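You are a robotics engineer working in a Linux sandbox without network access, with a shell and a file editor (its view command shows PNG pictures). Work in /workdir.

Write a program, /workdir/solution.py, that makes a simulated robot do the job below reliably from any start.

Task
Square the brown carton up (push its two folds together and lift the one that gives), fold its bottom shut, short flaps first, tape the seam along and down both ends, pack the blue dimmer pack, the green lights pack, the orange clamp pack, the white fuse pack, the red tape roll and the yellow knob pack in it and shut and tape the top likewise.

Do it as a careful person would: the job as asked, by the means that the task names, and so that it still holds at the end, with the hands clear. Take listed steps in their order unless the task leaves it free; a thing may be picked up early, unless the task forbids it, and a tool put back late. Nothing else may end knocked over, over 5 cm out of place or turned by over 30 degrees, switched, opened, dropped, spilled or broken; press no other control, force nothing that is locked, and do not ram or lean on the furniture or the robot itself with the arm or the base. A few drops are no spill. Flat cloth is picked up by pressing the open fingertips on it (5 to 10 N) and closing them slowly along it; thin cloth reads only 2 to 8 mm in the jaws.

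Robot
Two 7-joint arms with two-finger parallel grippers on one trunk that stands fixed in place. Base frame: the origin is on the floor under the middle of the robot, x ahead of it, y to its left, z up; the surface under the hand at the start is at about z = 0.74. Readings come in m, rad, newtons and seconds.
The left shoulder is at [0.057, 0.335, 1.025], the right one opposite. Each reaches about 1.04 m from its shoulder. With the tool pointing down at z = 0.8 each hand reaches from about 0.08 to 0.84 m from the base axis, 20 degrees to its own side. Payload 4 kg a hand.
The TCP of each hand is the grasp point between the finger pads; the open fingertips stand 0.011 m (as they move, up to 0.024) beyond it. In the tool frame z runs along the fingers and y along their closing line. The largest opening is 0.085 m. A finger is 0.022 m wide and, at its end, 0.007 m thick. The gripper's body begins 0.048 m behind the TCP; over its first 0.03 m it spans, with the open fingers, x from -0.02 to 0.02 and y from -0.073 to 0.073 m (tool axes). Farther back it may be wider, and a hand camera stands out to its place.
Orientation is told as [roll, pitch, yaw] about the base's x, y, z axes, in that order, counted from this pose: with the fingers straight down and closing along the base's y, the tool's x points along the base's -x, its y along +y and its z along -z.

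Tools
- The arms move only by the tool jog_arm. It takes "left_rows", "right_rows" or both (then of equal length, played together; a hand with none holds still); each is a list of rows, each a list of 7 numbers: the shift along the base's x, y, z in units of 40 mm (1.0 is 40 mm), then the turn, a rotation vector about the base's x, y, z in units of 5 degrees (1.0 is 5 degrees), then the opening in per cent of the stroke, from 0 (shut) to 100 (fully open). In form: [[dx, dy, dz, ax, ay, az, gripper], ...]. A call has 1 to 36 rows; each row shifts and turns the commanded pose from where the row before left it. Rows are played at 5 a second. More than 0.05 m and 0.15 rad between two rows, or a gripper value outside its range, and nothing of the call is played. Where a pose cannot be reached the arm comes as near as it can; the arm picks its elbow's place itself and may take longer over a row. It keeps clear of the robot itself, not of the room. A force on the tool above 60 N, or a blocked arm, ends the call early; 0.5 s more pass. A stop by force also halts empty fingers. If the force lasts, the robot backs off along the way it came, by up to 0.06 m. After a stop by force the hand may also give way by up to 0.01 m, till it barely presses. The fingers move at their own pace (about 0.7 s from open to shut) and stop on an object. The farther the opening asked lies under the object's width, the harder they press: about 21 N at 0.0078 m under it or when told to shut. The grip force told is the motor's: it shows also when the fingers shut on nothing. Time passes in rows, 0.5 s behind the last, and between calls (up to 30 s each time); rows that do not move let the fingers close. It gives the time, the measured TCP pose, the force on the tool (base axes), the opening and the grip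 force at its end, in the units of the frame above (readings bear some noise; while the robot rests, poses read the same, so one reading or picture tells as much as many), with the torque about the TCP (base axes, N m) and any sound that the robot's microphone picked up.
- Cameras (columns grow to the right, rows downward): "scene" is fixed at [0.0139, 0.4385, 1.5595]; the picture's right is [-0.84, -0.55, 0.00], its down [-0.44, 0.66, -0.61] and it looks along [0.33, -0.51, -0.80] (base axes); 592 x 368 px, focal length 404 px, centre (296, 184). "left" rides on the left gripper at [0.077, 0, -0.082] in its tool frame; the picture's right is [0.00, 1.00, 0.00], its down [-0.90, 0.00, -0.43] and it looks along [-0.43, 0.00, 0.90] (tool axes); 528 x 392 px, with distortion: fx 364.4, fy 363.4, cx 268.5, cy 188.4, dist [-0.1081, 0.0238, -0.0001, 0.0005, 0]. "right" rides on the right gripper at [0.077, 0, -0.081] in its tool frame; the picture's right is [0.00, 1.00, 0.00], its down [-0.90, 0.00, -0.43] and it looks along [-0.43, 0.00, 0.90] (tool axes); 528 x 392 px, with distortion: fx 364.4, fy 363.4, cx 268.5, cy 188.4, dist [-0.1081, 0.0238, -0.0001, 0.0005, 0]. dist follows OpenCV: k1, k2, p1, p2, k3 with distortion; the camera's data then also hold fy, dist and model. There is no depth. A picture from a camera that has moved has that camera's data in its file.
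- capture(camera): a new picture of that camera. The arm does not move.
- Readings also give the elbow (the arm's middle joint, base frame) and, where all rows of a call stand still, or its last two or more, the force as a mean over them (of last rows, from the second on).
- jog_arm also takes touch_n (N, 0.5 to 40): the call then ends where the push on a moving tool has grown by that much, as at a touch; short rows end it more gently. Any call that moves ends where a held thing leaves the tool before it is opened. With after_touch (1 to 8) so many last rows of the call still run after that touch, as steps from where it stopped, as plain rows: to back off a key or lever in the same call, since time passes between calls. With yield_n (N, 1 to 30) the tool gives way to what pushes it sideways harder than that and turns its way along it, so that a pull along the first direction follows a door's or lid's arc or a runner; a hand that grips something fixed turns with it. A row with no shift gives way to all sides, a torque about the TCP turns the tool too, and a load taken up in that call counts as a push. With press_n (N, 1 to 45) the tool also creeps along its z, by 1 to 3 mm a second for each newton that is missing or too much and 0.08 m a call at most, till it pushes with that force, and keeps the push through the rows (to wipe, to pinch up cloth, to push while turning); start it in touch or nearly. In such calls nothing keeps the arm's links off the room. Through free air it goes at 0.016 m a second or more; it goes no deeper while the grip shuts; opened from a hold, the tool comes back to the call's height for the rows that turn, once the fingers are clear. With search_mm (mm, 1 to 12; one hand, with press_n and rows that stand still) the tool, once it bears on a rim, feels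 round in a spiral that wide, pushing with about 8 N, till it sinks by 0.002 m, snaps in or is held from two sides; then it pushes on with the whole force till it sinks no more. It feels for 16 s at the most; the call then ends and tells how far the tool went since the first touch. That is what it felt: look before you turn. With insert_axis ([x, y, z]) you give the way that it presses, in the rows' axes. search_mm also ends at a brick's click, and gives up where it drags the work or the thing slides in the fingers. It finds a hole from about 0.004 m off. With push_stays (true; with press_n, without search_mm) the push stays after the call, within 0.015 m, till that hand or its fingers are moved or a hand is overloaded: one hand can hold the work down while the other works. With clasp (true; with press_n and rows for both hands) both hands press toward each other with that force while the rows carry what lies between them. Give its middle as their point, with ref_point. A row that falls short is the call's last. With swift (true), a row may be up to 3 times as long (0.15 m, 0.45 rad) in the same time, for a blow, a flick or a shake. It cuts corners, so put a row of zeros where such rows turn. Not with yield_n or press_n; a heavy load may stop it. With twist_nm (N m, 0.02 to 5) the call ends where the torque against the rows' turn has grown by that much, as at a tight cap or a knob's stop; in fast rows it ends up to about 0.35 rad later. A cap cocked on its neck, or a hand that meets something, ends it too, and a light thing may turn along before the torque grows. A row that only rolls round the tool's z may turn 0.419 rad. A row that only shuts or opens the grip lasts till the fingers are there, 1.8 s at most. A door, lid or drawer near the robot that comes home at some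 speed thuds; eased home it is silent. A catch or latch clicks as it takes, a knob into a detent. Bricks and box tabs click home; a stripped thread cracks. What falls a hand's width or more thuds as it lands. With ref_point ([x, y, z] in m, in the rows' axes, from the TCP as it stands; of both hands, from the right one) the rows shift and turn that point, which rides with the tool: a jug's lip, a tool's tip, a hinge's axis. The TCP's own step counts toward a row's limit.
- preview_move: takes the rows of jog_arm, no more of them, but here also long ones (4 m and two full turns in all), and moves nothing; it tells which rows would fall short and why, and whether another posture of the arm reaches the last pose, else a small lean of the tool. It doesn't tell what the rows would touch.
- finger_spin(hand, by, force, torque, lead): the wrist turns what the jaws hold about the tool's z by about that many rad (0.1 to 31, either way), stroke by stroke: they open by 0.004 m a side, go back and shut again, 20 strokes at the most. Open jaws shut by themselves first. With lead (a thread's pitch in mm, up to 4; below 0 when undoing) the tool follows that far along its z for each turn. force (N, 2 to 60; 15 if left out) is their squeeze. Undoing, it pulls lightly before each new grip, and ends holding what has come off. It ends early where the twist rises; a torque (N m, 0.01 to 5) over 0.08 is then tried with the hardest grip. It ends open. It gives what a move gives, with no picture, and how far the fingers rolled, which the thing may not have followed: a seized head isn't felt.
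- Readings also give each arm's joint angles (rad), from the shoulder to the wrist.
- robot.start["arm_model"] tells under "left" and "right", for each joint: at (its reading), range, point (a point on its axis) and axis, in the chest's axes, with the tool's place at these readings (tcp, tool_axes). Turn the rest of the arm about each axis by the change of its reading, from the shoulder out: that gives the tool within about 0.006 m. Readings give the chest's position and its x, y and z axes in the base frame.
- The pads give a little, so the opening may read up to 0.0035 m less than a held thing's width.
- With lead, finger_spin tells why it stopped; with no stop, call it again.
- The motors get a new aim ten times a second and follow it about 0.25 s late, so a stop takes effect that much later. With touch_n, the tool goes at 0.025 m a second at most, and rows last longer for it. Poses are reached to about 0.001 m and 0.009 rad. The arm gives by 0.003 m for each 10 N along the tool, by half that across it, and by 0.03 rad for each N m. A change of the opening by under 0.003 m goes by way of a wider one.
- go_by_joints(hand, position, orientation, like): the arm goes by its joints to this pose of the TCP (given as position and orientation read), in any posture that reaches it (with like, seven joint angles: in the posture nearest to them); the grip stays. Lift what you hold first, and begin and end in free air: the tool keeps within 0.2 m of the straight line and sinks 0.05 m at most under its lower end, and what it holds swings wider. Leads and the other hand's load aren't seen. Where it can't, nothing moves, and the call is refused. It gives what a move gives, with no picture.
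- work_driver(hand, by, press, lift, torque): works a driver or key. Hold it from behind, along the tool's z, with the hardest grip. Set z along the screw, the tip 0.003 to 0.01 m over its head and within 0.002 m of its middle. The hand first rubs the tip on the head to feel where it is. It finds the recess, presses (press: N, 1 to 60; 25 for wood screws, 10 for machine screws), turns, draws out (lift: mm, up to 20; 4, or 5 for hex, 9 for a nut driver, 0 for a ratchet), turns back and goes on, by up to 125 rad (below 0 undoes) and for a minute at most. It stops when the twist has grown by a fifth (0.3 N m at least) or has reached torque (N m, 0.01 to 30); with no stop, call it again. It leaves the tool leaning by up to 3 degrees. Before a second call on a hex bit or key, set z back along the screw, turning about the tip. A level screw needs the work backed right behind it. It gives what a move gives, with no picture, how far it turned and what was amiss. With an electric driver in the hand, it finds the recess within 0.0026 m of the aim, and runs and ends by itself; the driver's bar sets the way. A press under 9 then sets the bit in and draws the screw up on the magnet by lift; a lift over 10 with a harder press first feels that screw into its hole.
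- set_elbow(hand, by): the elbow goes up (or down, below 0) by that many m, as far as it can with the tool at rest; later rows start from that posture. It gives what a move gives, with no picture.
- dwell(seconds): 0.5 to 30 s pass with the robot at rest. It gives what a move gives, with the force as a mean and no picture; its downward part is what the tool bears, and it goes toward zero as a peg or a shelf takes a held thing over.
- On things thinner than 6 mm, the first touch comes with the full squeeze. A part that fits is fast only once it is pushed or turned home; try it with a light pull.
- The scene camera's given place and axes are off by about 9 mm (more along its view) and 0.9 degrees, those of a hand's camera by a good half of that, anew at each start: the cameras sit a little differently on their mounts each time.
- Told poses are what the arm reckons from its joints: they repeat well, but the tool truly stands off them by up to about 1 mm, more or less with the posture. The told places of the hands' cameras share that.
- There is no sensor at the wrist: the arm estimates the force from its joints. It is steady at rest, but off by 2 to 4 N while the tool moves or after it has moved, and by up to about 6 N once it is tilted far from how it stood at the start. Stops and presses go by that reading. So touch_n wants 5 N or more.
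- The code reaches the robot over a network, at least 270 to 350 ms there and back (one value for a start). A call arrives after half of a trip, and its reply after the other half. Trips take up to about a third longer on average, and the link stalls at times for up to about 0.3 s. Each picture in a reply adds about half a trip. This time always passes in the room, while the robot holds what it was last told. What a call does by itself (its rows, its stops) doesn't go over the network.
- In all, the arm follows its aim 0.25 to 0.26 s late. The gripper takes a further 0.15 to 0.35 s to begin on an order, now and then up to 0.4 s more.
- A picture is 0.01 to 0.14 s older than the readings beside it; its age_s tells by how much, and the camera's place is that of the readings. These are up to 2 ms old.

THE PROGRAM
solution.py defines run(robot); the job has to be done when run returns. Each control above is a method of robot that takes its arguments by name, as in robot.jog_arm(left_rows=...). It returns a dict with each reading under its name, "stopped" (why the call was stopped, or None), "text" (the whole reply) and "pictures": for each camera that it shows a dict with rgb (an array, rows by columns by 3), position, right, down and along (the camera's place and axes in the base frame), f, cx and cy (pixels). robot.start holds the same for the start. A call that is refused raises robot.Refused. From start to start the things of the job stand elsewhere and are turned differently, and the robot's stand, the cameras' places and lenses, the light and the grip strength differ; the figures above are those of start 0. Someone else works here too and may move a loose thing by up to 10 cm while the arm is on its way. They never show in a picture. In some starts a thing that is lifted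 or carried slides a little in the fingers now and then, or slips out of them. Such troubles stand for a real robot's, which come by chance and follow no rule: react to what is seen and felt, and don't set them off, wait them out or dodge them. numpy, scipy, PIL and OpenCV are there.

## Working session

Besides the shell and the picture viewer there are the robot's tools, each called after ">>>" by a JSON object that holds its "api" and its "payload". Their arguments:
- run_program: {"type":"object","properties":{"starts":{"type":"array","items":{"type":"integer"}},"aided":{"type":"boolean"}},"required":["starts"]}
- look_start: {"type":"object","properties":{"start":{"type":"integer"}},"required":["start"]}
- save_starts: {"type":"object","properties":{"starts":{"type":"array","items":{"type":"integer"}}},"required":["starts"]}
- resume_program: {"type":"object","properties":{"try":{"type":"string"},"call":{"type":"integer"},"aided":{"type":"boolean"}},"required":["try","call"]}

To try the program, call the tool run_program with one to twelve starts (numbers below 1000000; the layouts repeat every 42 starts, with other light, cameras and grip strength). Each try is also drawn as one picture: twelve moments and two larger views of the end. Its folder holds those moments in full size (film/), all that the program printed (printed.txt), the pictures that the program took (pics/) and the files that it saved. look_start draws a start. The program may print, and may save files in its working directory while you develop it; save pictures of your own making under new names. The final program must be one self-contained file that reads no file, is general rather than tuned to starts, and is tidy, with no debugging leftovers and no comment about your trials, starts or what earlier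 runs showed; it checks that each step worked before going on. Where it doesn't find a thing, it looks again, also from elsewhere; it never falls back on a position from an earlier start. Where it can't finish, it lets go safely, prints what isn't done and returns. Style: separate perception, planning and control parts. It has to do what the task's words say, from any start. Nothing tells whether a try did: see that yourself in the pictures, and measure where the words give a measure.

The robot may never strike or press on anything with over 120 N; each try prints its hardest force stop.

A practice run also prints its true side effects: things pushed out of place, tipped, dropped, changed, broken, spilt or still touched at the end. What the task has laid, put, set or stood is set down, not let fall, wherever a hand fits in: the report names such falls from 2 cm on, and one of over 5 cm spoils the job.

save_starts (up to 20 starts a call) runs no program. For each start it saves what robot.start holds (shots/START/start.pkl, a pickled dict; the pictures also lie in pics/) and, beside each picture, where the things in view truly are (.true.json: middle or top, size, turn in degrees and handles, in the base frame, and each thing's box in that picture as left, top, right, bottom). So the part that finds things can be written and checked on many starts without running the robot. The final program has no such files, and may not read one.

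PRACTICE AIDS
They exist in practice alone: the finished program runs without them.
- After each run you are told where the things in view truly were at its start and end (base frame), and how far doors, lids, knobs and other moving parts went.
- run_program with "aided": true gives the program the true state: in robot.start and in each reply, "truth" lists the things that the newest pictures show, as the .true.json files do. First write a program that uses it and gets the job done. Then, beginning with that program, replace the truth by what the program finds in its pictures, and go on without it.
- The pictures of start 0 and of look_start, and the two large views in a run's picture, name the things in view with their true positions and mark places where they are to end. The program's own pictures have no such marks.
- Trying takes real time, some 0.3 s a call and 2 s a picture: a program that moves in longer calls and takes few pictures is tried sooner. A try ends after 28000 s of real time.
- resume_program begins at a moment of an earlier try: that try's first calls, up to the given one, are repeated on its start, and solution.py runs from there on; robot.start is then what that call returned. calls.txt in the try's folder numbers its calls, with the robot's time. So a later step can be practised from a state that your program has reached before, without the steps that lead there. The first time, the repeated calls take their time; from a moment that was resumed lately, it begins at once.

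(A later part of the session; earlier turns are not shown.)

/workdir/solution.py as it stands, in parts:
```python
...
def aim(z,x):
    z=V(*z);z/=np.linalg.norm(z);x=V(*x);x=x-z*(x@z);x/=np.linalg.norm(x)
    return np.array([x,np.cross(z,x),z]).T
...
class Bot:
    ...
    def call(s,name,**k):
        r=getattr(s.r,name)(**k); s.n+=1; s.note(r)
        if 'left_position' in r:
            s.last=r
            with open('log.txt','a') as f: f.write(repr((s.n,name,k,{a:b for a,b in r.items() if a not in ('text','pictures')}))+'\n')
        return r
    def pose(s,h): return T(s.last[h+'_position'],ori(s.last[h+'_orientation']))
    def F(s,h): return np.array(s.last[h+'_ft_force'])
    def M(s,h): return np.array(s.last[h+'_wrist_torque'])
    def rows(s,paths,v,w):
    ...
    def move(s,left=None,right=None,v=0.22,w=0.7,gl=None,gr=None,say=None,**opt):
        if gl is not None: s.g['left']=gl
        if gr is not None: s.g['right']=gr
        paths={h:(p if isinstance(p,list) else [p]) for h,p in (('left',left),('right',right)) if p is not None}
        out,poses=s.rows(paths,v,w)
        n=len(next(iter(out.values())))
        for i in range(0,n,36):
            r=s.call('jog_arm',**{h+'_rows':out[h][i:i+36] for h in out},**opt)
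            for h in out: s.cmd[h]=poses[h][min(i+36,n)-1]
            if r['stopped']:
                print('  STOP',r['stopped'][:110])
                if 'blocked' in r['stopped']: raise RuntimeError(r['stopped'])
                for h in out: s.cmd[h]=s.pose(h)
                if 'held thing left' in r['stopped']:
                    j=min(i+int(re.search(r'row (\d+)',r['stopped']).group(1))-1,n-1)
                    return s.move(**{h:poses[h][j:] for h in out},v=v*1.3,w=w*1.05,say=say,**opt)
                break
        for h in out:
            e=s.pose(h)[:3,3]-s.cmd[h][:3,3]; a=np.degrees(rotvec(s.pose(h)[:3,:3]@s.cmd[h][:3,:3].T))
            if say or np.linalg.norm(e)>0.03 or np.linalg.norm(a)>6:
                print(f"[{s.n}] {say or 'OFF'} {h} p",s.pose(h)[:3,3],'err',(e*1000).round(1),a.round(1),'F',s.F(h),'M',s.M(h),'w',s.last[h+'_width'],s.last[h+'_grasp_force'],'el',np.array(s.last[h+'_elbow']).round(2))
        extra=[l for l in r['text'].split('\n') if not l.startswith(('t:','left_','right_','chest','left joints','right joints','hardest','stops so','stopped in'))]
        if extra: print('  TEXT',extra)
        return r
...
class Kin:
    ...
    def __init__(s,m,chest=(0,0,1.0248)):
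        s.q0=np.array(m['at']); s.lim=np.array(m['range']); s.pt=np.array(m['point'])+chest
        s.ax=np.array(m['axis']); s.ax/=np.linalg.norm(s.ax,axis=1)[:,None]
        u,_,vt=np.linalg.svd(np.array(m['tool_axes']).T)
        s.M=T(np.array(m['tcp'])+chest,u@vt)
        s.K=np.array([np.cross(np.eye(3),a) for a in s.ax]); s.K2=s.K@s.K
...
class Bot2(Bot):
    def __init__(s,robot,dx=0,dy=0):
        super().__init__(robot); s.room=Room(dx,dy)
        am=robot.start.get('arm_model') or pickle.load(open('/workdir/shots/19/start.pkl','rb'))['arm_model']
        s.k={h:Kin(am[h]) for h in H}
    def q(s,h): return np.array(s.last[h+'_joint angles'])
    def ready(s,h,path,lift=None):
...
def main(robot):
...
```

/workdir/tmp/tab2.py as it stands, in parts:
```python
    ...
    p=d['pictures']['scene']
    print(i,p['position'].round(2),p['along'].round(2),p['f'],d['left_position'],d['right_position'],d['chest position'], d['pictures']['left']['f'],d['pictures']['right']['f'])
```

View /workdir/tmp/b.png

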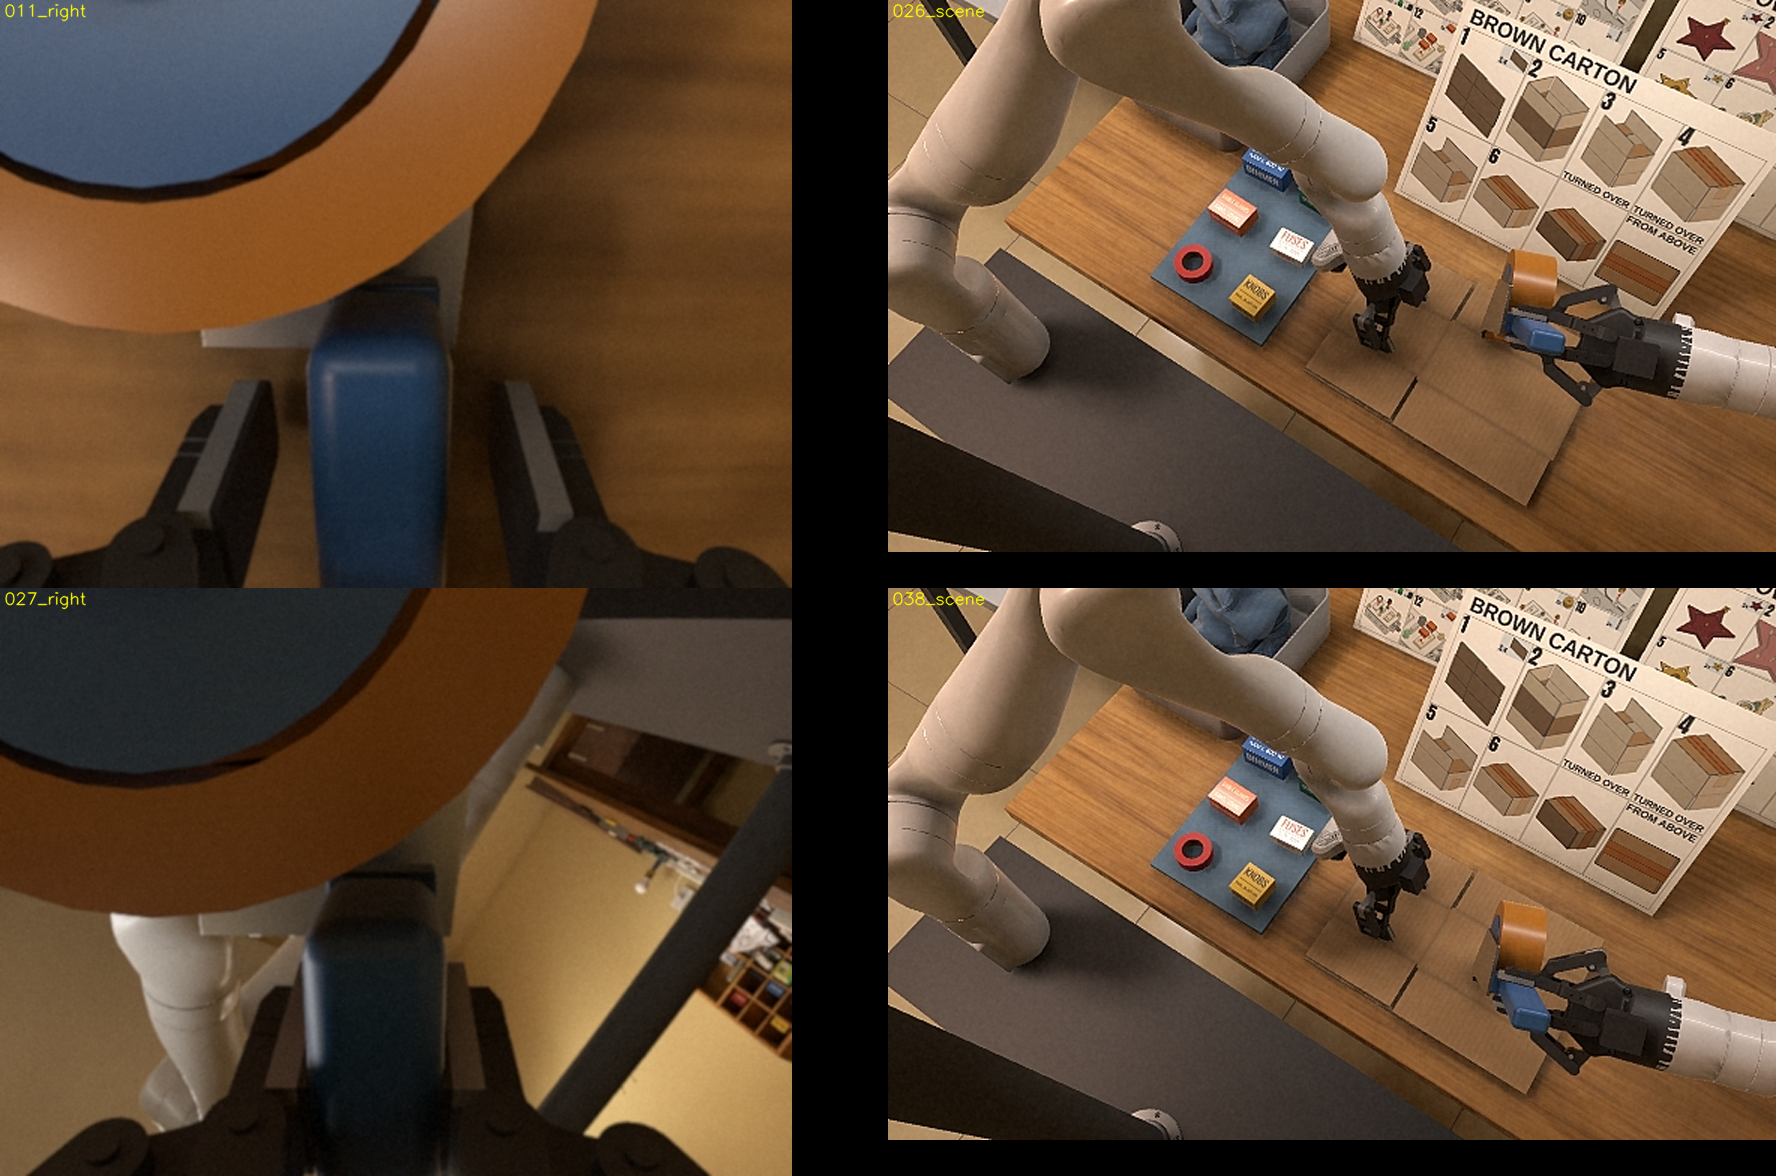

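```bash
mkdir -p /workdir/src; cd /workdir/src; cat > a_geometry.py <<'EOF'
"""Square up a flat carton, shut and tape its bottom, pack six goods, shut and tape its top.

Parts: geometry, planning (kinematics, room, posture choice), control (the two arms),
perception (what the cameras show) and the steps of the job.
Lengths are in metres, angles in degrees; poses are 4 x 4 matrices in the base frame.
"""
import itertools
import re
from collections import namedtuple

import cv2
import numpy as np
from scipy import ndimage, optimize
from scipy.spatial.transform import Rotation

# ---------------------------------------------------------------- geometry

HANDS = ('left', 'right')
SIDE = {'left': 1, 'right': -1}
OTHER = {'left': 'right', 'right': 'left'}
DOWN = np.diag([-1.0, 1.0, -1.0])   # tool axes with the fingers straight down
EX, EY, EZ = np.eye(3)
TABLE_Z = 0.74
STROKE = 0.085                      # largest opening of a gripper
FINGER = 0.011                      # half the width of a finger

LENGTH, WIDTH, HEIGHT = 0.2, 0.14, 0.101   # the carton, between its creases
CARD = 0.0035
FLAP = 0.07

inverse = np.linalg.inv
norm = np.linalg.norm


class Trouble(Exception):
    """A step did not work and cannot be made good."""


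def vec(*values):
    return np.array(values, float)


def unit(v):
    return v / norm(v)


def sin(a):
    return np.sin(np.radians(a))


def cos(a):
    return np.cos(np.radians(a))


def atan2(y, x):
    return np.degrees(np.arctan2(y, x))


def wrap(a, period=360):
    return (a + period / 2) % period - period / 2


def about(axis, a):
    return Rotation.from_rotvec(np.radians(a) * axis).as_matrix()


def rx(a):
    return about(EX, a)


def ry(a):
    return about(EY, a)


def rz(a):
    return about(EZ, a)


def frame(p=(0, 0, 0), R=np.eye(3)):
    M = np.eye(4)
    M[:3, :3], M[:3, 3] = R, p
    return M


def place(M):
    return M[:3, 3]


def yaw_of(M):
    return atan2(M[1, 0], M[0, 0])


def apply(M, points):
    return np.asarray(points, float) @ M[:3, :3].T + M[:3, 3]


def shifted(M, step):
    return frame(step) @ M


def raised(M, by):
    return shifted(M, (0, 0, by))


def with_point(point, R, offset):
    """The pose with axes R whose own point `offset` lies at `point`."""
    return frame(np.asarray(point, float) - R @ np.asarray(offset, float), R)


def axes_from(z, x):
    """Axes with the given z, and x as near to the given one as can be."""
    z = unit(np.asarray(z, float))
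    x = unit(x - z * (x @ z))
    return np.column_stack([x, np.cross(z, x), z])


def turn_between(A, B):
    """Rotation vector (rad) from pose A to pose B."""
    return Rotation.from_matrix(B[:3, :3] @ A[:3, :3].T).as_rotvec()


def blend(A, B, share):
    R = Rotation.from_rotvec(turn_between(A, B) * share).as_matrix() @ A[:3, :3]
    return frame(place(A) + (place(B) - place(A)) * share, R)


def pieces(A, B, step, turn):
    """How many pieces of at most `step` m and `turn` rad lead from A to B."""
    return max(1, int(np.ceil(max(norm(place(B) - place(A)) / step, norm(turn_between(A, B)) / turn) - 1e-6)))


def refine(*paths, step=0.04, turn=0.16):
    """Paths of equal length, cut into short pieces together."""
    fine = [[path[0]] for path in paths]
    for i in range(1, len(paths[0])):
        n = max(pieces(path[i - 1], path[i], step, turn) for path in paths)
        for path, out in zip(paths, fine):
            out += [blend(path[i - 1], path[i], (j + 1) / n) for j in range(n)]
    return fine


def tip_depth(opening):
    """How far the fingertips stand beyond the TCP at this opening."""
    return float(np.interp(opening, (0, 0.02, 0.045, 0.065, STROKE), (0.024, 0.0235, 0.021, 0.017, 0.011)))

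EOF
cat > b_planning.py <<'EOF'

# ---------------------------------------------------------------- planning

# Balls that cover the hand (x, y, z in the tool frame, radius): wrist, cameras, links, fingertips.
HAND_BALLS = np.array([
    (0, 0, -0.25, 0.046), (0, 0, -0.18, 0.046), (0, 0, -0.11, 0.046), (-0.035, 0, -0.09, 0.025),
    (0.05, 0.02, -0.17, 0.03), (0.05, -0.02, -0.17, 0.03), (0.075, 0, -0.09, 0.027),
    (0, 0.042, -0.055, 0.026), (0, -0.042, -0.055, 0.026), (0, 0.03, 0, 0.016), (0, -0.03, 0, 0.016)])
UPPER_ARM = ((0.2, 0.052), (0.4, 0.052), (0.6, 0.052), (0.8, 0.056), (1.0, 0.062))   # share of the link, radius
FOREARM = ((0.25, 0.052), (0.5, 0.048), (0.75, 0.048), (1.0, 0.052))
ARM = slice(0, len(UPPER_ARM) + len(FOREARM) + 1)       # links and wrist among an arm's balls
HAND = slice(ARM.stop, None)
TIPS = slice(ARM.stop + len(HAND_BALLS) - 3, ARM.stop + len(HAND_BALLS) - 1)
NO_LOAD = np.zeros((0, 4))
BARRED = 100.0                                          # cost of a plan that can't be carried out

Plan = namedtuple('Plan', 'cost lead joints after lead_balls work_balls')


def shortfall(value, wanted, least, scale):
    """Cost of a margin that is smaller than wanted."""
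    return np.maximum(0, wanted - value) / scale + BARRED * (value < least)


class Chain:
    """Kinematics of one arm, for many joint vectors at once."""

    def __init__(self, model, chest):
        self.home = np.array(model['at'])
        self.limits = np.array(model['range'])
        self.points = np.array(model['point']) + chest
        self.axes = np.array([unit(np.array(a)) for a in model['axis']])
        u, _, vt = np.linalg.svd(np.array(model['tool_axes']).T)
        self.tool = frame(np.array(model['tcp']) + chest, u @ vt)
        self.skew = np.array([np.cross(np.eye(3), a) for a in self.axes])
        self.shoulder = self.points[1]

    def forward(self, q):
        """Tool places, tool axes, joint places and joint axes."""
        d = (q - self.home)[..., None, None]
        turns = np.eye(3) + np.sin(d) * self.skew + (1 - np.cos(d)) * (self.skew @ self.skew)
        R, t = np.broadcast_to(np.eye(3), (len(q), 3, 3)), np.zeros((len(q), 3))
        joints, axes = np.empty((2, len(q), 7, 3))
        for i in range(7):
            joints[:, i], axes[:, i] = R @ self.points[i] + t, R @ self.axes[i]
            R = R @ turns[:, i]
            t = joints[:, i] - R @ self.points[i]
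        return R @ place(self.tool) + t, R @ self.tool[:3, :3], joints, axes

    def step(self, q, goal, damping=1e-5):
        """One least-squares step toward the goal, and the miss before it."""
        p, R, joints, axes = self.forward(q)
        J = np.concatenate([np.cross(axes, p[:, None] - joints), axes], 2)
        miss = np.hstack([place(goal) - p, Rotation.from_matrix(goal[:3, :3] @ R.transpose(0, 2, 1)).as_rotvec()])
        dq = (J @ np.linalg.solve(J.transpose(0, 2, 1) @ J + damping * np.eye(6), miss[..., None]))[..., 0]
        return q + dq / np.maximum(1, 2 * np.abs(dq).max(1, keepdims=True)), np.abs(miss).max(1)

    def margin(self, q):
        return np.minimum(q - self.limits[:, 0], self.limits[:, 1] - q).min(-1)

    def reaches(self, path):
        """A quick test: does the wrist stay within the arm's span?"""
        span = norm([apply(M, (0, 0, -0.3095)) - self.shoulder for M in path], axis=1)
        return span.min() > 0.252 and span.max() < 0.728

    def postures(self, goal, tries=120):
        q = np.random.default_rng(0).uniform(*self.limits.T, (tries, 7))
        for i in range(20):
            q, miss = self.step(q, goal, 1e-3 if i < 15 else 1e-5)
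        q = wrap(q, 2 * np.pi)
        return q[(miss < 1e-3) & (self.margin(q) > 0.06)]

    def track(self, q, path):
        """Joint angles along the path from each start q, as the arm's own control finds them."""
        course, worst = [], np.zeros(len(q))
        for goal in path:
            q, _ = self.step(q, goal)
            q, miss = self.step(q, goal)
            course.append(q)
            worst = np.maximum(worst, miss)
        return np.stack(course, 1), worst

    def balls(self, q, load=NO_LOAD):
        """Balls (x, y, z, radius) that cover the arm and its load; q may have any leading shape."""
        p, R, joints, _ = self.forward(q.reshape(-1, 7))
        links = [joints[:, a] + (joints[:, a + 2] - joints[:, a]) * share
                 for a, link in ((1, UPPER_ARM), (3, FOREARM)) for share, _ in link]
        hand = np.vstack([HAND_BALLS, load])
        centres = np.concatenate([np.stack(links, 1), p[:, None] + hand[:, :3] @ R.transpose(0, 2, 1)], 1)
        radii = np.concatenate([[r for _, r in UPPER_ARM + FOREARM], hand[:, 3]])
        balls = np.concatenate([centres, np.broadcast_to(radii[:, None], (len(p), len(radii), 1))], 2)
        return balls.reshape(*q.shape[:-1], len(radii), 4)


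def ball_gap(a, b):
    """Smallest gap between two sets of balls (last but one axis)."""
    d = norm(a[..., :, None, :3] - b[..., None, :, :3], axis=-1) - a[..., :, None, 3] - b[..., None, :, 3]
    return d.min((-1, -2))


class Room:
    """What the arms must keep clear of: the robot's stand, the table, the wall and named blocks."""

    def __init__(self):
        self.wall_y = -0.68
        self.blocks = {}

    def put(self, name, pose, size):
        self.blocks[name] = inverse(pose), np.asarray(size) / 2

    def drop(self, name):
        self.blocks.pop(name, None)

    def gap(self, balls, but=()):
        p = balls[..., :3]
        x, y, z = np.moveaxis(p, -1, 0)
        gaps = [y - self.wall_y, np.hypot(x + 0.05, y) - 0.04,
                np.hypot(np.hypot(x - 0.06, np.abs(y) - 0.33), np.maximum(z - 0.96, 0)) - 0.05]
        if 'table' not in but:
            gaps.append(z - TABLE_Z)
        for name, (into, half) in self.blocks.items():
            if name not in but:
                out = np.abs(apply(into, p)) - half
                gaps.append(norm(np.maximum(out, 0), axis=-1) + np.minimum(out.max(-1), 0))
        return np.minimum.reduce(gaps) - balls[..., 3]


class Planner:
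    """Chooses among ways to do a move, and finds the postures and approaches for it."""

    def __init__(self, start, room):
        self.room = room
        self.chains = {h: Chain(start['arm_model'][h], np.array(start['chest position'])) for h in HANDS}

    def rate(self, hand, course, load, touches=None):
        """Cost of each joint course, and its balls. `touches` names what the hand works on."""
        chain = self.chains[hand]
        balls = chain.balls(course, load)
        cost = shortfall(self.room.gap(balls[:, :, 1:ARM.stop]).min((1, 2)), 0.06, 0.015, 0.03)
        if touches is None:
            gaps = self.room.gap(balls[:, :, HAND]).min(2)
            cost += shortfall(gaps.min(1), np.minimum(0.035, gaps[:, 0]), np.minimum(0.008, gaps[:, 0] - 0.003), 0.02)
        else:
            cost += shortfall(self.room.gap(balls[:, :, HAND], touches).min((1, 2)), 0.015, -0.004, 0.015)
        own = ball_gap(balls[:, :, :len(UPPER_ARM)], balls[:, :, HAND]).min(1)
        cost += shortfall(own, 0.05, 0.015, 0.03) + shortfall(chain.margin(course).min(1), 0.25, 0.05, 0.12)
        if course.shape[1] > 1:
            cost += shortfall(-np.abs(np.diff(course, axis=1)).max((1, 2)), -0.3, -0.9, 0.15)
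        return cost, balls

    @staticmethod
    def leads(start, goal):
        """Ways through the air from one pose to another."""
        yield [goal]
        height = max(place(start)[2], place(goal)[2], 1.0) + 0.08
        over = [raised(M, height - place(M)[2]) for M in (start, goal)]
        yield over + [goal]
        twist = np.degrees(turn_between(start, goal)[2])
        if abs(twist) > 100:
            around = [blend(*over, share) for share in (1 / 3, 2 / 3)]
            yield over[:1] + [frame(place(M), rz(-np.sign(twist) * 120 * (i + 1)) @ M[:3, :3])
                              for i, M in enumerate(around)] + over[1:] + [goal]

    def plans(self, hand, q0, start, path, load, touches, good):
        """Plans that bring the arm to the start of a fine path and let it follow the path."""
        chain, found = self.chains[hand], []
        for lead in self.leads(start, path[0]):
            fine, = refine([start] + lead)
            if not chain.reaches(fine[1:]):
                continue
            course, miss = chain.track(q0[None], fine + path)
            lead_cost, lead_balls = self.rate(hand, course[:, :len(fine)], load)
            work_cost, work_balls = self.rate(hand, course[:, len(fine):], load, touches)
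            cost = lead_cost[0] + work_cost[0] + BARRED * (miss[0] > 0.02) + 0.012 * len(fine)
            found.append(Plan(cost, lead, None, [], lead_balls[0], work_balls[0]))
        if good and found and min(plan.cost for plan in found) < good:
            return sorted(found, key=lambda plan: plan.cost)
        postures = chain.postures(path[0])
        if len(postures):
            courses, miss = chain.track(postures, path)
            work_cost, work_balls = self.rate(hand, courses, load, touches)
            work_cost += BARRED * (miss > 0.02) + 0.3 + 0.25 * np.abs(postures - q0).max(1)
            keep = [i for i in np.argsort(work_cost)[:14] if work_cost[i] < BARRED]
            for lift in (0, 0.12) if keep else ():
                up, down = refine([start, raised(start, lift)])[0], refine([path[0], raised(path[0], lift)])[0]
                (before, miss_up), (after, miss_down) = chain.track(q0[None], up), chain.track(postures[keep], down)
                swing = before[:, -1:] + (after[:, -1:] - before[:, -1:]) * np.linspace(0, 1, 24)[:, None]
                course = np.concatenate([np.repeat(before, len(keep), 0), swing, after[:, ::-1]], 1)
                cost, balls = self.rate(hand, course, load)
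                cost += work_cost[keep] + BARRED * (np.maximum(miss_up, miss_down) > 0.02) + 2 * lift
                found += [Plan(cost[j], up[-1:] if lift else [], after[j, -1], [down[-1], path[0]], balls[j], work_balls[i])
                          for j, i in enumerate(keep)]
        return sorted(found, key=lambda plan: plan.cost)[:12]

    def choose(self, arms, options, touches, good=0.9):
        """The best of the options: (cost, index, [(hand, plan), ...] in the order to approach).

        An option is a dict with a path for one hand or for each, and maybe an extra 'cost'.
        The search ends at the first option whose cost is good.
        """
        best = (BARRED, None, None)
        now = {h: self.chains[h].balls(arms.joints(h), arms.load[h]) for h in HANDS}

        def apart(a, b):
            return shortfall(np.min(ball_gap(a, b)), 0.045, 0.008, 0.025)

        for index, option in enumerate(options):
            hands = [h for h in HANDS if h in option]
            extra = option.get('cost', 0)
            if extra >= best[0] or not all(self.chains[h].reaches(option[h]) for h in hands):
                continue
            paths = dict(zip(hands, refine(*(option[h] for h in hands))))
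            for quick in (good, None):
                plans = {}
                for h in hands:
                    found = self.plans(h, arms.joints(h), arms.aim[h], paths[h], arms.load[h], touches, quick)
                    plans[h] = [plan for plan in found if plan.cost + extra < best[0]]
                    if not plans[h]:
                        break
                else:
                    for chosen in itertools.product(*plans.values()):
                        cost = extra + sum(plan.cost for plan in chosen)
                        if cost >= best[0]:
                            continue
                        for order in itertools.permutations(zip(hands, chosen)):
                            (first, a), (_, b) = order[0], order[-1]
                            clash = apart(a.lead_balls, now[OTHER[first]])
                            if len(hands) == 2:
                                clash += apart(b.lead_balls, a.work_balls[0]) + apart(a.work_balls, b.work_balls)
                            else:
                                clash += apart(a.work_balls, now[OTHER[first]])
                            if cost + clash < best[0]:
                                best = (cost + clash, index, order)
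                    if best[1] != index or best[0] > good * len(hands) + extra:
                        continue
                break
            if best[0] < good * len(hands) + extra:
                break
        return best

EOF
cat > c_control.py <<'EOF'

# ---------------------------------------------------------------- control

class Arms:
    """The two arms: queues rows for them, plays the rows and keeps the latest readings."""

    ROW_TIME = 0.2
    ROWS_A_CALL = 36

    def __init__(self, robot, planner):
        self.robot, self.planner, self.read = robot, planner, robot.start
        self.aim = {h: self.pose(h) for h in HANDS}         # where the queued rows end
        self.opening = {h: STROKE for h in HANDS}
        self.load = {h: NO_LOAD for h in HANDS}
        self.queue = []

    def call(self, name, **arguments):
        reply = getattr(self.robot, name)(**arguments)
        if 'left_position' in reply:
            self.read = reply
        return reply

    def pose(self, hand):
        turn = Rotation.from_euler('xyz', self.read[hand + '_orientation']).as_matrix()
        return frame(self.read[hand + '_position'], turn @ DOWN)

    def joints(self, hand):
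        return np.array(self.read[hand + '_joint angles'])

    def force(self, hand):
        return np.array(self.read[hand + '_ft_force'])

    def width(self, hand):
        return self.read[hand + '_width']

    def picture(self, camera):
        return self.call('capture', camera=camera)['pictures'][camera]

    def add(self, paths, speed=0.24, turn=0.74, opening=None):
        """Queue a path (or one pose) for each of the hands named, to be played together."""
        self.opening.update(opening or {})
        paths = {h: path if isinstance(path, list) else [path] for h, path in paths.items()}
        for i in range(max(map(len, paths.values()))):
            goal = {h: path[min(i, len(path) - 1)] for h, path in paths.items()}
            n = max(pieces(self.aim[h], goal[h], speed * self.ROW_TIME, turn * self.ROW_TIME) for h in goal)
            for j in range(n):
                poses = {h: blend(self.aim[h], goal[h], (j + 1) / n) for h in goal}
                self.queue.append((dict(self.aim) if j == 0 else {**self.queue[-1][0], **self.queue[-1][1]},
                                   poses, dict(self.opening)))
            self.aim.update(goal)
        return self

    def pause(self, hands, rows, opening=None):
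        """Queue rows that stand still."""
        return self.add({h: [self.aim[h]] * rows for h in hands}, opening=opening)

    def play(self, carrying=False, **options):
        """Play the queue. Returns why it ended early (a touch, a lost load), or None."""
        queue, self.queue = self.queue, []
        while queue:
            part, queue = queue[:self.ROWS_A_CALL], queue[self.ROWS_A_CALL:]
            hands = [h for h in HANDS if any(h in poses for _, poses, _ in part)]
            rows = {h + '_rows': [self.row(before[h], poses.get(h, before[h]), opening[h])
                                  for before, poses, opening in part] for h in hands}
            stop = self.call('jog_arm', **rows, **options)['stopped']
            if not stop:
                continue
            goal, row = dict(self.aim), re.search(r'row (\d+)', stop)
            self.aim = {h: self.pose(h) if h in hands else part[0][0][h] for h in HANDS}
            if 'left the tool' in stop and not carrying and row:
                left_over = part[int(row.group(1)) - 1:] + queue
                before, poses, opening = left_over[0]
                self.add({h: poses.get(h, before[h]) for h in hands}, opening=opening)
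                queue, self.queue = self.queue + left_over[1:], []
                self.aim, self.opening = goal, dict(left_over[-1][2])
            elif 'left the tool' in stop or ('touch_n' in options and 'touch' in stop):
                return stop
            else:
                raise Trouble('an arm was stopped: ' + stop)
        return None

    @staticmethod
    def row(before, after, opening):
        step, turn = (place(after) - place(before)) / 0.04, np.degrees(turn_between(before, after)) / 5
        return [*map(float, step), *map(float, turn), float(np.clip(100 * opening / STROKE, 0, 100))]

    def move(self, paths, speed=0.24, turn=0.74, opening=None, **options):
        return self.add(paths, speed, turn, opening).play(**options)

    def swing(self, hand, joints, goal):
        """Go straight through joint space to the posture `joints`, whose pose is `goal`."""
        start = self.joints(hand)
        n = int(np.abs(joints - start).max() / 1.1) + 1
        for i in range(1, n + 1):
            q = start + (joints - start) * i / n
            p, R, _, _ = self.planner.chains[hand].forward(q[None])
            pose = goal if i == n else frame(p[0], R[0])
            angles = Rotation.from_matrix(pose[:3, :3] @ DOWN).as_euler('xyz')
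            stop = self.call('go_by_joints', hand=hand, position=place(pose).tolist(), orientation=angles.tolist(),
                             like=q.tolist())['stopped']
            self.aim[hand] = self.pose(hand) if stop else pose
            if stop:
                raise Trouble('an arm was stopped: ' + stop)

    def approach(self, options, touches=(), opening=None, what='a move'):
        """Choose the best of the options and queue the way to its start. Returns that option."""
        self.play()
        options = list(options)
        _, index, order = self.planner.choose(self, options, touches)
        if index is None:
            raise Trouble('no arm posture for ' + what)
        plans = dict(order)
        if len(order) == 2 and all(plan.joints is None for plan in plans.values()) and \
                ball_gap(plans['left'].lead_balls[:, None], plans['right'].lead_balls).min() > 0.04:
            leads = {h: refine([self.aim[h]] + plan.lead, step=0.047, turn=0.146)[0][1:] for h, plan in order}
            self.add(leads, opening=opening)
            return options[index]
        for hand, plan in order:
            if plan.lead:
                self.add({hand: plan.lead}, opening=opening)
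            if plan.joints is not None:
                self.play()
                self.swing(hand, plan.joints, plan.after[0])
                self.add({hand: plan.after[1]}, opening=opening)
        return options[index]

EOF
cat > z_debug.py <<'EOF'

# ---------------------------------------------------------------- debugging (not in the final program)
import sys, traceback, pickle, time, os
np.set_printoptions(precision=4, suppress=True, linewidth=170)
TRUTH = {}
class Spy:
    def __init__(s, robot):
        s.r = robot; s.n = 0; s.start = dict(robot.start); s.Refused = robot.Refused; s.last = s.start
        if 'arm_model' not in s.start:
            s.start['arm_model'] = pickle.load(open('/workdir/shots/19/start.pkl', 'rb'))['arm_model']
        s.note(robot.start)
    def note(s, r):
        for t in r.get('truth') or []: TRUTH[t['name']] = dict(t, at=s.n)
    def __getattr__(s, name):
        def f(**k):
            r = getattr(s.r, name)(**k); s.n += 1; s.note(r)
            if 'left_position' in r:
                s.last = r
                with open('log.txt', 'a') as fh: fh.write(repr((s.n, name, k, {a: b for a, b in r.items() if a not in ('text', 'pictures')})) + '\n')
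                extra = [l for l in r['text'].split('\n') if not l.startswith(('t:', 'left_', 'right_', 'chest', 'left joints', 'right joints', 'hardest', 'stops so'))]
                if extra or r['stopped']: print(f'  [{s.n}] TEXT', [e[:150] for e in extra] or r['stopped'])
            return r
        return f
SPY = None
def say(*a): print(f"[{SPY.n} {SPY.last['t']:.0f}s]", *a)
def report(arms, tag=''):
    c = TRUTH.get('brown carton', {})
    def state(h):
        e = (place(arms.pose(h)) - place(arms.aim[h])) * 1000
        return f"{h[0].upper()} F{arms.force(h).round(1)} e{e.round(1)} w{arms.width(h)*1000:.1f}"
    say(tag, c.get('centre'), c.get('yaw'), c.get('tilt'), ' '.join(f"{''.join(w[0] for w in n.split()[2:])}={x['now']:.1f}" for n, x in sorted(TRUTH.items()) if 'now' in x and abs(x['now']) > 0.6 and n.split()[2:] not in (['back', 'wall'], ['right', 'wall'])), state('left'), state('right'))
_choose = Planner.choose
def _spy_choose(self, arms, options, touches, good=0.9):
    t = time.time(); best = _choose(self, arms, options, touches, good)
    say('  plan %.1fs' % (time.time() - t), 'cost %.1f' % best[0], best[1], '/', len(options), best[1] is not None and options[best[1]].get('tag'), [(h, '%.1f' % p.cost, len(p.lead), None if p.joints is None else p.joints.round(1)) for h, p in best[2] or ()])
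    return best
Planner.choose = _spy_choose
def save(name, job):
    arms = job.arms; arms.play()
    pickle.dump(dict(n=SPY.n, aim=arms.aim, opening=arms.opening, load=arms.load, room=arms.planner.room.__dict__, truth=TRUTH,
                     job={k: v for k, v in job.__dict__.items() if k not in ('arms', 'room', 'eyes')}), open(f'/workdir/ck/{name}.pkl', 'wb'))
    say('CHECKPOINT', name, SPY.n)
def load(name, job):
    d = pickle.load(open(f'/workdir/ck/{name}.pkl', 'rb')); arms = job.arms
    SPY.n = d['n']; arms.aim, arms.opening, arms.load = d['aim'], d['opening'], d['load']
    arms.planner.room.__dict__.update(d['room']); job.__dict__.update(d['job'])
    for k, v in d['truth'].items(): TRUTH.setdefault(k, v)
def run(robot):
    global SPY
    out = sys.stdout
    if not getattr(robot, 'offline', False): sys.stdout = open('out.txt', 'w', buffering=1)
    SPY = Spy(robot)
    try: main(SPY)
    except Exception: traceback.print_exc(file=sys.stdout)
    sys.stdout = out
EOF
cat > /workdir/dev/mock.py <<'EOF'
"""Kinematics-only stand-in for the robot: checks that plans exist and rows are legal."""
import sys,pickle,json,numpy as np
from scipy.spatial.transform import Rotation as Rot
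class Refused(Exception): pass
class Mock:
    offline=True; Refused=Refused
    def __init__(s,S,n):
        s.S=S; s.start=pickle.load(open(f'/workdir/shots/{n}/start.pkl','rb'))
        s.start['truth']=json.load(open(f'/workdir/shots/{n}/pics/000_scene.true.json'))['things']
        s.k={h:S['Chain'](s.start['arm_model'][h],np.array(s.start['chest position'])) for h in S['HANDS']}
        s.q={h:np.array(s.start[h+'_joint angles']) for h in s.k}; s.t=0; s.w={h:0.085 for h in s.k}
        s.cmd={h:s.pose(h) for h in s.k}
    def pose(s,h):
        p,R,_,_=s.k[h].forward(s.q[h][None]); return s.S['frame'](p[0],R[0])
    def reply(s):
        r=dict(stopped=None,text='t:',t=s.t,pictures={c:None for c in ('left','right','scene')})
        for h in s.k:
            M=s.pose(h); r[h+'_position']=M[:3,3].tolist(); r[h+'_orientation']=Rot.from_matrix(M[:3,:3]@s.S['DOWN']).as_euler('xyz').tolist()
            r[h+'_joint angles']=s.q[h].tolist(); r[h+'_ft_force']=[0,0,0]; r[h+'_wrist_torque']=[0,0,0]; r[h+'_width']=s.w[h]; r[h+'_grasp_force']=0
        return r
    def jog_arm(s,left_rows=None,right_rows=None,**k):
        n=0
        for h,rows in (('left',left_rows),('right',right_rows)):
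            worst=0;mg=9
            for r in rows or ():
                d=np.array(r[:3])*0.04; a=np.radians(r[3:6])*5
                assert np.linalg.norm(d)<=0.0501 and np.linalg.norm(a)<=0.1501,r
                s.cmd[h]=s.S['frame'](s.cmd[h][:3,3]+d,Rot.from_rotvec(a).as_matrix()@s.cmd[h][:3,:3])
                c,m=s.k[h].track(s.q[h][None],[s.cmd[h]]); s.q[h]=c[0,0]; worst=max(worst,m[0]); mg=min(mg,s.k[h].margin(s.q[h])); s.w[h]=r[6]*0.00085
            if worst>0.02 or mg<0.03: print('  MOCK',h,'miss %.3f margin %.2f'%(worst,mg))
            n=max(n,len(rows or ()))
        s.t+=n*0.2+0.9; return s.reply()
    def go_by_joints(s,hand,position,orientation,like):
        s.q[hand]=np.array(like); s.cmd[hand]=s.S['frame'](position,Rot.from_euler('xyz',orientation).as_matrix()@s.S['DOWN']); s.t+=3.2; return s.reply()
    def capture(s,camera): s.t+=0.5; return s.reply()
    def dwell(s,seconds): s.t+=seconds; return s.reply()
    def set_elbow(s,hand,by): return s.reply()
if __name__=='__main__':
    for n in sys.argv[1:]:
        S={}; exec(compile(open('/workdir/solution.py').read(),'solution.py','exec'),S); print('=====',n); S['run'](Mock(S,int(n)))
EOF
cat > /workdir/mk.sh <<'EOF'
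#!/bin/bash
cd /workdir; cat src/[a-e]_*.py src/z_debug.py "$@" > solution.py; python3 -m py_compile solution.py
EOF
chmod +x /workdir/mk.sh
```

```text
(no output)
```

```bash
cd /workdir; cat > src/e_steps.py <<'EOF'

# ---------------------------------------------------------------- the steps

RIM = HEIGHT / 2
CLASP_OPENING = 0.06


def box_size(flaps_below, flaps_above):
    """Centre offset and size of the block that the standing carton fills."""
    low, high = RIM + FLAP * flaps_below + CARD, RIM + FLAP * flaps_above + CARD
    return vec(0, 0, (high - low) / 2), vec(LENGTH + 2 * CARD, WIDTH + 2 * CARD, low + high)


def wall_grip(normal, lean, slant, point):
    """Both fingertips' narrow sides on a wall: the hand leans toward `lean`, `slant` degrees off the wall."""
    R = axes_from(-(normal * sin(slant) + lean * cos(slant)), normal)
    return with_point(point, R, (-FINGER, 0, tip_depth(CLASP_OPENING)))


def flap_tip(outward, hinge, angle, radius, lean, along=0.0):
    """Shut fingers on the outside of a flap that has turned inward by `angle`."""
    run, face = EZ * cos(angle) - outward * sin(angle), outward * cos(angle) + EZ * sin(angle)
    R = axes_from(-(EZ * cos(lean) + outward * sin(lean)), outward)
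    point = hinge + np.cross(EZ, outward) * along + run * radius + face * (CARD / 2 + FINGER * abs(face @ R[:, 0]))
    return with_point(point, R, (0, 0, tip_depth(0)))


class Job:
    def __init__(self, robot):
        self.room = Room()
        self.arms = Arms(robot, Planner(robot.start, self.room))
        self.box = None

    def set_box(self, pose, flaps_below, flaps_above):
        self.box = pose
        offset, size = box_size(flaps_below, flaps_above)
        self.room.put('carton', pose @ frame(offset), size)

    def square(self, flat):
        """`flat` lies on the table under the middle of the lower wall, its y toward the left fold."""
        arms, mouth = self.arms, 0.045

        def left(y, z, lean):
            return flat @ with_point((0, y, z), rx(-lean) @ rz(-90) @ DOWN, (-FINGER, 0, tip_depth(STROKE)))

        def right(y, z, lean, finger, yaw):
            side = finger * (mouth / 2 + 0.001 * (finger + 1)) * cos(yaw)
            return flat @ with_point((0, y, z), rx(lean) @ rz(yaw) @ DOWN, (0, side, tip_depth(mouth)))

        def pushing(a, yaw):
            press, slide = np.interp(a, (8, 20, 45), (0.016, 0.005, 0.002)), 0.11 * (1 - cos(a))
            rise = 0.007 + (WIDTH * sin(a) - 0.005 - 0.003 * (a / 90) ** 2) * (a > 0)
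            return (left(LENGTH / 2 - slide - press, 0.0025 + 0.003 * a / 90, 6 + max(0, a - 40) / 2),
                    right(-LENGTH / 2 - slide + press - WIDTH * cos(a), rise, 25, -1, yaw))

        def leaning(a, lean, yaw, lift=-0.003):
            return right(-LENGTH / 2 - 0.07 - WIDTH * cos(a), 0.0065 + 0.137 * sin(a) + lift, lean, 1, yaw)

        options = []
        for yaw in (0, 180):
            near = left(LENGTH / 2 + 0.01, 0.0025, 6), right(-LENGTH / 2 - WIDTH - 0.012, 0.007, 25, -1, yaw)
            arc = [pushing(a, yaw) for a in (0, 4, 8, 12, 16, 20, 30, 45, 60, 75, 90)]
            away = [shifted(arc[-1][0], flat[:3, :3] @ step) for step in (vec(0, 0.03, 0), vec(0, 0.16, 0.24))]
            level = [leaning(90, 25, yaw), leaning(90, 0, yaw)]
            over = [leaning(a, 0, yaw) for a in np.linspace(90, 135, 6)]
            options.append(dict(
                left=[raised(near[0], 0.12), near[0]] + [pair[0] for pair in arc] + [arc[-1][0]] * 2 + away + away[-1:] * 6,
                right=[raised(near[1], 0.12), near[1]] + [pair[1] for pair in arc] + level + level[-1:] * 2 + over,
                near=near, arc=arc, away=away, level=level, over=over, tag=yaw))
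        way = arms.approach(options, ('table', 'carton'), {'left': STROKE, 'right': mouth}, 'squaring')
        arms.add({h: raised(M, 0.02) for h, M in zip(HANDS, way['near'])})
        arms.add(dict(zip(HANDS, way['near'])), speed=0.06)
        lefts, rights = map(list, zip(*way['arc']))
        arms.move({'left': lefts[0], 'right': rights[0]}, speed=0.03)
        report(arms, 'push')
        arms.add({'left': lefts[1:6], 'right': rights[1:6]}, speed=0.04)
        arms.move({'left': lefts[6:], 'right': rights[6:]}, speed=0.07)
        report(arms, 'up')
        arms.add({'right': way['level'][0]}, speed=0.03).add({'right': way['level'][1]}, speed=0.06, turn=0.5)
        arms.move({'left': way['away']})
        report(arms, 'held')
        arms.move({'right': way['over']}, speed=0.07)
        report(arms, 'over')
        arms.add({'right': way['over'][::-1]}, speed=0.1)
        arms.move({'right': raised(way['over'][0], 0.08)})
        report(arms, 'free')
        self.set_box(flat @ frame((0, -0.11, WIDTH / 2 + CARD), rz(90) @ rx(-90)), 1, 1)

    def carry(self, course, normal, half, leans, contact=(0, 0, 0), squeeze=0.006):
        """Clasp the carton by the two walls that face along `normal` and lead it through `course`."""
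        arms, options = self.arms, []
        for lean, slant in leans:
            option = {'tag': (lean.round(2), slant)}
            for h in HANDS:
                n = normal * SIDE[h]
                off, on = (wall_grip(n, lean, slant, contact + n * (half + gap)) for gap in (0.022, -squeeze))
                first, last = course[0] @ off, course[-1] @ off
                option[h] = [raised(first, 0.13), first] + [B @ on for B in course] + [last, raised(last, 0.12)]
            options.append(option)
        way = arms.approach(options, ('carton',), dict.fromkeys(HANDS, CLASP_OPENING), 'carrying the carton')
        arms.add({h: way[h][1] for h in HANDS})
        arms.move({h: way[h][2] for h in HANDS}, speed=0.05)
        report(arms, 'clasped')
        arms.add({h: way[h][3:-3] for h in HANDS}, speed=0.12, turn=0.5)
        arms.move({h: way[h][-3] for h in HANDS}, speed=0.04, carrying=True)
        report(arms, 'set down')
        arms.add({h: way[h][-2] for h in HANDS}, speed=0.05)
        arms.move({h: way[h][-1] for h in HANDS})
        report(arms, 'let go')

    @staticmethod
    def course(start, goal, corners):
        """Poses of the carton from start to goal, with its lowest corner just clear of the table."""
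        poses = [blend(start, goal, share) for share in np.linspace(0, 1, pieces(start, goal, 1.0, 0.14) + 1)]
        return [start] + [raised(B, TABLE_Z + 0.015 - apply(B, corners)[:, 2].min()) for B in poses] + [goal]

    def corners(self, flaps_below, flaps_above):
        offset, size = box_size(flaps_below, flaps_above)
        return offset + np.array(list(itertools.product((-0.5, 0.5), repeat=3))) * size

    def stand_up(self, spot, yaw):
        goal = frame((*spot, TABLE_Z + RIM + FLAP), rz(yaw))
        leans = [(EZ * sin(a) - EY * cos(a), 33) for a in (30, 45, 60, 75, 15)]
        self.carry(self.course(self.box, goal, self.corners(1, 1)), EX, LENGTH / 2 + CARD, leans)
        self.set_box(goal, 1, 1)

    def turn_to(self, spot, yaw):
        goal = frame((*spot, place(self.box)[2]), rz(yaw))
        leans = [(EZ * cos(a) + EX * sin(a), 33) for a in (0, -25, 25, -45, 45)]
        self.carry(self.course(self.box, goal, self.corners(1, 1)), EY, WIDTH / 2 + CARD, leans)
        self.set_box(goal, 1, 1)

    def fold_pair(self, axis, half, height, angles, radius, lean, stagger, flips):
        arms, options = self.arms, []
        for flip in flips:
            option = {'tag': flip}
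            for h in HANDS:
                outward = axis * SIDE[h] * flip
                arc = [self.box @ flap_tip(outward, outward * half + EZ * height, a, radius, lean, stagger) for a in angles]
                before = shifted(arc[0], self.box[:3, :3] @ outward * 0.02)
                option[h] = [raised(before, 0.07), before] + arc + [raised(arc[-1], 0.15)]
            options.append(option)
        way = arms.approach(options, ('carton',), dict.fromkeys(HANDS, 0), 'folding flaps')
        arms.add({h: way[h][1] for h in HANDS})
        for i in range(2, len(way['left']) - 1, 3):
            arms.move({h: way[h][i:min(i + 3, len(way[h]) - 1)] for h in HANDS}, speed=0.06)
            arms.picture('scene')
            report(arms, 'fold')
        arms.move({h: way[h][-1] for h in HANDS}, speed=0.12)
        report(arms, 'folded')

EOF
cat > dev/x1.py <<'EOF'
def setup(job, dx=0, dy=0):
    r=job.room; r.wall_y=-0.725+dy
    r.put('leaflet', frame((0.70+dx,-0.195+dy,0.84),ry(36)), (0.12,0.46,0.36))
    r.put('gun', frame((0.41+dx,-0.53+dy,0.77)), (0.32,0.14,0.06))
    r.put('goods', frame((0.39+dx,0.14+dy,0.765)), (0.27,0.19,0.052))
def main(robot):
    job=Job(robot); setup(job); arms=job.arms
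    job.square(frame((0.37,-0.125,TABLE_Z)))
    arms.picture('scene'); save('squared',job)
    job.stand_up((0.39,-0.21),80)
    arms.picture('scene'); report(arms); print(TRUTH); save('stood',job)
    job.turn_to((0.39,-0.2),28)
    arms.picture('scene'); save('turned',job)
    job.fold_pair(EX,LENGTH/2+CARD/2,RIM-CARD,np.linspace(0,135,9),0.05,12,0,(1,-1))
    arms.picture('scene'); save('short',job)
    job.fold_pair(EY,WIDTH/2+CARD/2,RIM,np.linspace(0,90,6),0.045,22,0.0,(1,))
    arms.picture('scene'); report(arms); save('long',job)
EOF
./mk.sh dev/x1.py; mkdir -p tmp/w; cd tmp/w; time python3 ../../dev/mock.py 19 | cut -c1-250 | grep -v "F\[" | grep -v "^{"
```

```text
===== 19
[0 0s]   plan 1.0s cost 3.4 1 / 2 180 [('right', '1.4', 0, array([ 0.4,  0.9,  1.6,  2.1, -1. ,  1.7,  1.6])), ('left', '2.0', 0, array([ 0. ,  1. , -1.3,  1.8, -2.1, -1.1, -0.1]))]
[13 40s] CHECKPOINT squared 13
[13 40s]   plan 0.2s cost 100.0 None / 5 False []
Traceback (most recent call last):
  File "solution.py", line 715, in run
    try: main(SPY)
         ~~~~^^^^^
  File "solution.py", line 727, in main
    job.stand_up((0.39,-0.21),80)
    ~~~~~~~~~~~~^^^^^^^^^^^^^^^^^
  File "solution.py", line 635, in stand_up
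    self.carry(self.course(self.box, goal, self.corners(1, 1)), EX, LENGTH / 2 + CARD, leans)
    ~~~~~~~~~~^^^^^^^^^^^^^^^^^^^^^^^^^^^^^^^^^^^^^^^^^^^^^^^^^^^^^^^^^^^^^^^^^^^^^^^^^^^^^^^
  File "solution.py", line 611, in carry
    way = arms.approach(options, ('carton',), dict.fromkeys(HANDS, CLASP_OPENING), 'carrying the carton')
  File "solution.py", line 496, in approach
    raise Trouble('no arm posture for ' + what)
Trouble: no arm posture for carrying the carton
real	0m2.377s
user	0m1.823s
sys	0m0.252s
```

```bash
cd /workdir; cat >> src/z_debug.py <<'EOF'
def why(pl, hand, path, load, touches):
    ch = pl.chains[hand]; path, = refine(path)
    span = norm([apply(M, (0, 0, -0.3095)) - ch.shoulder for M in path], axis=1)
    s = f'{hand} span {span.min():.2f}-{span.max():.2f}'
    q = ch.postures(path[0])
    if not len(q): return s + ' no posture'
    c, miss = ch.track(q, path); cost, b = pl.rate(hand, c, load, touches); cost += BARRED * (miss > 0.02); i = cost.argmin(); b = b[i]
    hg = pl.room.gap(b[:, HAND], touches); mg = np.minimum(c[i] - ch.limits[:, 0], ch.limits[:, 1] - c[i])
    return s + ' cost %.1f arm %.3f hand %.3f@%s own %.3f margin %.2f@%s jump %.2f miss %.3f n %d/%d' % (cost[i], pl.room.gap(b[:, 1:ARM.stop]).min(), hg.min(), tuple(map(int, np.unravel_index(hg.argmin(), hg.shape))), ball_gap(b[:, :5], b[:, HAND]).min(), mg.min(), tuple(map(int, np.unravel_index(mg.argmin(), mg.shape))), np.abs(np.diff(c[i], axis=0)).max() if len(path) > 1 else 0, miss[i], (cost < 100).sum(), len(path))
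def _why_choose(self, arms, options, touches, good=0.9):
    best = _spy_choose(self, arms, options, touches, good)
    if best[1] is None or os.environ.get('WHY'):
        for o in options[:14]:
            for h in HANDS:
                if h in o: print('     ', o.get('tag'), why(self, h, o[h], arms.load[h], touches))
    return best
Planner.choose = _why_choose
EOF
cat > dry.sh <<'EOF'
#!/bin/bash
cd /workdir/tmp/w; python3 ../../dev/mock.py "$@" | cut -c1-220 | grep -v "F\[" | grep -v "^{"
EOF
chmod +x dry.sh; sed -i "s#def save(name, job):#def save(name, job):\n    if getattr(SPY.r, 'offline', False): return say('CHECKPOINT', name)#" src/z_debug.py; ./mk.sh dev/x1.py; WHY=1 ./dry.sh 19
```

```text
===== 19
[0 0s]   plan 1.1s cost 3.4 1 / 2 180 [('right', '1.4', 0, array([ 0.4,  0.9,  1.6,  2.1, -1. ,  1.7,  1.6])), ('left', '2.0', 0, array([ 0. ,  1. , -1.3,  1.8, -2.1, -1.1, -0.1]))]
      0 left span 0.39-0.46 cost 1.0 arm 0.071 hand -0.001@(17, 5) own 0.180 margin 0.43@(0, 5) jump 0.11 miss 0.005 n 44/31
      0 right span 0.34-0.38 cost 0.5 arm 0.105 hand 0.008@(3, 7) own 0.121 margin 0.28@(4, 3) jump 0.19 miss 0.019 n 5/27
      180 left span 0.39-0.46 cost 1.0 arm 0.071 hand -0.001@(17, 5) own 0.180 margin 0.43@(0, 5) jump 0.11 miss 0.005 n 44/31
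      180 right span 0.34-0.38 cost 0.5 arm 0.099 hand 0.008@(3, 6) own 0.148 margin 0.28@(4, 3) jump 0.17 miss 0.018 n 9/27
[13 40s] CHECKPOINT squared
[13 40s]   plan 0.1s cost 100.0 None / 5 False []
      (array([ 0.  , -0.87,  0.5 ]), 33) left span 0.31-0.68 cost 103.3 arm 0.004 hand 0.038@(4, 5) own 0.169 margin 0.08@(9, 4) jump 0.27 miss 0.018 n 0/24
      (array([ 0.  , -0.87,  0.5 ]), 33) right span 0.26-0.56 cost 102.5 arm 0.100 hand 0.024@(5, 5) own 0.142 margin 0.05@(23, 5) jump 0.43 miss 0.024 n 0/24
      (array([ 0.  , -0.71,  0.71]), 33) left span 0.28-0.65 cost 1.2 arm 0.071 hand 0.031@(4, 5) own 0.199 margin 0.10@(3, 3) jump 0.30 miss 0.014 n 2/24
      (array([ 0.  , -0.71,  0.71]), 33) right span 0.22-0.53 cost 203.0 arm 0.103 hand 0.017@(5, 5) own 0.122 margin -0.05@(6, 3) jump 0.37 miss 0.020 n 0/24
      (array([ 0.  , -0.5 ,  0.87]), 33) left span 0.27-0.61 cost 1.4 arm 0.102 hand 0.023@(4, 5) own 0.198 margin 0.08@(2, 3) jump 0.30 miss 0.018 n 4/24
      (array([ 0.  , -0.5 ,  0.87]), 33) right span 0.21-0.50 no posture
      (array([ 0.  , -0.26,  0.97]), 33) left span 0.26-0.56 cost 106.5 arm -0.071 hand 0.007@(4, 4) own 0.191 margin 0.05@(4, 4) jump 0.20 miss 0.017 n 0/24
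      (array([ 0.  , -0.26,  0.97]), 33) right span 0.20-0.45 no posture
      (array([ 0.  , -0.97,  0.26]), 33) left span 0.36-0.71 cost 205.1 arm -0.055 hand 0.024@(20, 0) own 0.149 margin 0.10@(23, 5) jump 0.31 miss 0.037 n 0/24
      (array([ 0.  , -0.97,  0.26]), 33) right span 0.31-0.59 cost 102.3 arm 0.068 hand 0.029@(5, 5) own 0.138 margin -0.03@(23, 5) jump 0.19 miss 0.014 n 0/24
Traceback (most recent call last):
  File "solution.py", line 716, in run
    try: main(SPY)
         ~~~~^^^^^
  File "solution.py", line 745, in main
    job.stand_up((0.39,-0.21),80)
    ~~~~~~~~~~~~^^^^^^^^^^^^^^^^^
  File "solution.py", line 635, in stand_up
    self.carry(self.course(self.box, goal, self.corners(1, 1)), EX, LENGTH / 2 + CARD, leans)
    ~~~~~~~~~~^^^^^^^^^^^^^^^^^^^^^^^^^^^^^^^^^^^^^^^^^^^^^^^^^^^^^^^^^^^^^^^^^^^^^^^^^^^^^^^
  File "solution.py", line 611, in carry
    way = arms.approach(options, ('carton',), dict.fromkeys(HANDS, CLASP_OPENING), 'carrying the carton')
  File "solution.py", line 496, in approach
    raise Trouble('no arm posture for ' + what)
Trouble: no arm posture for carrying the carton
```

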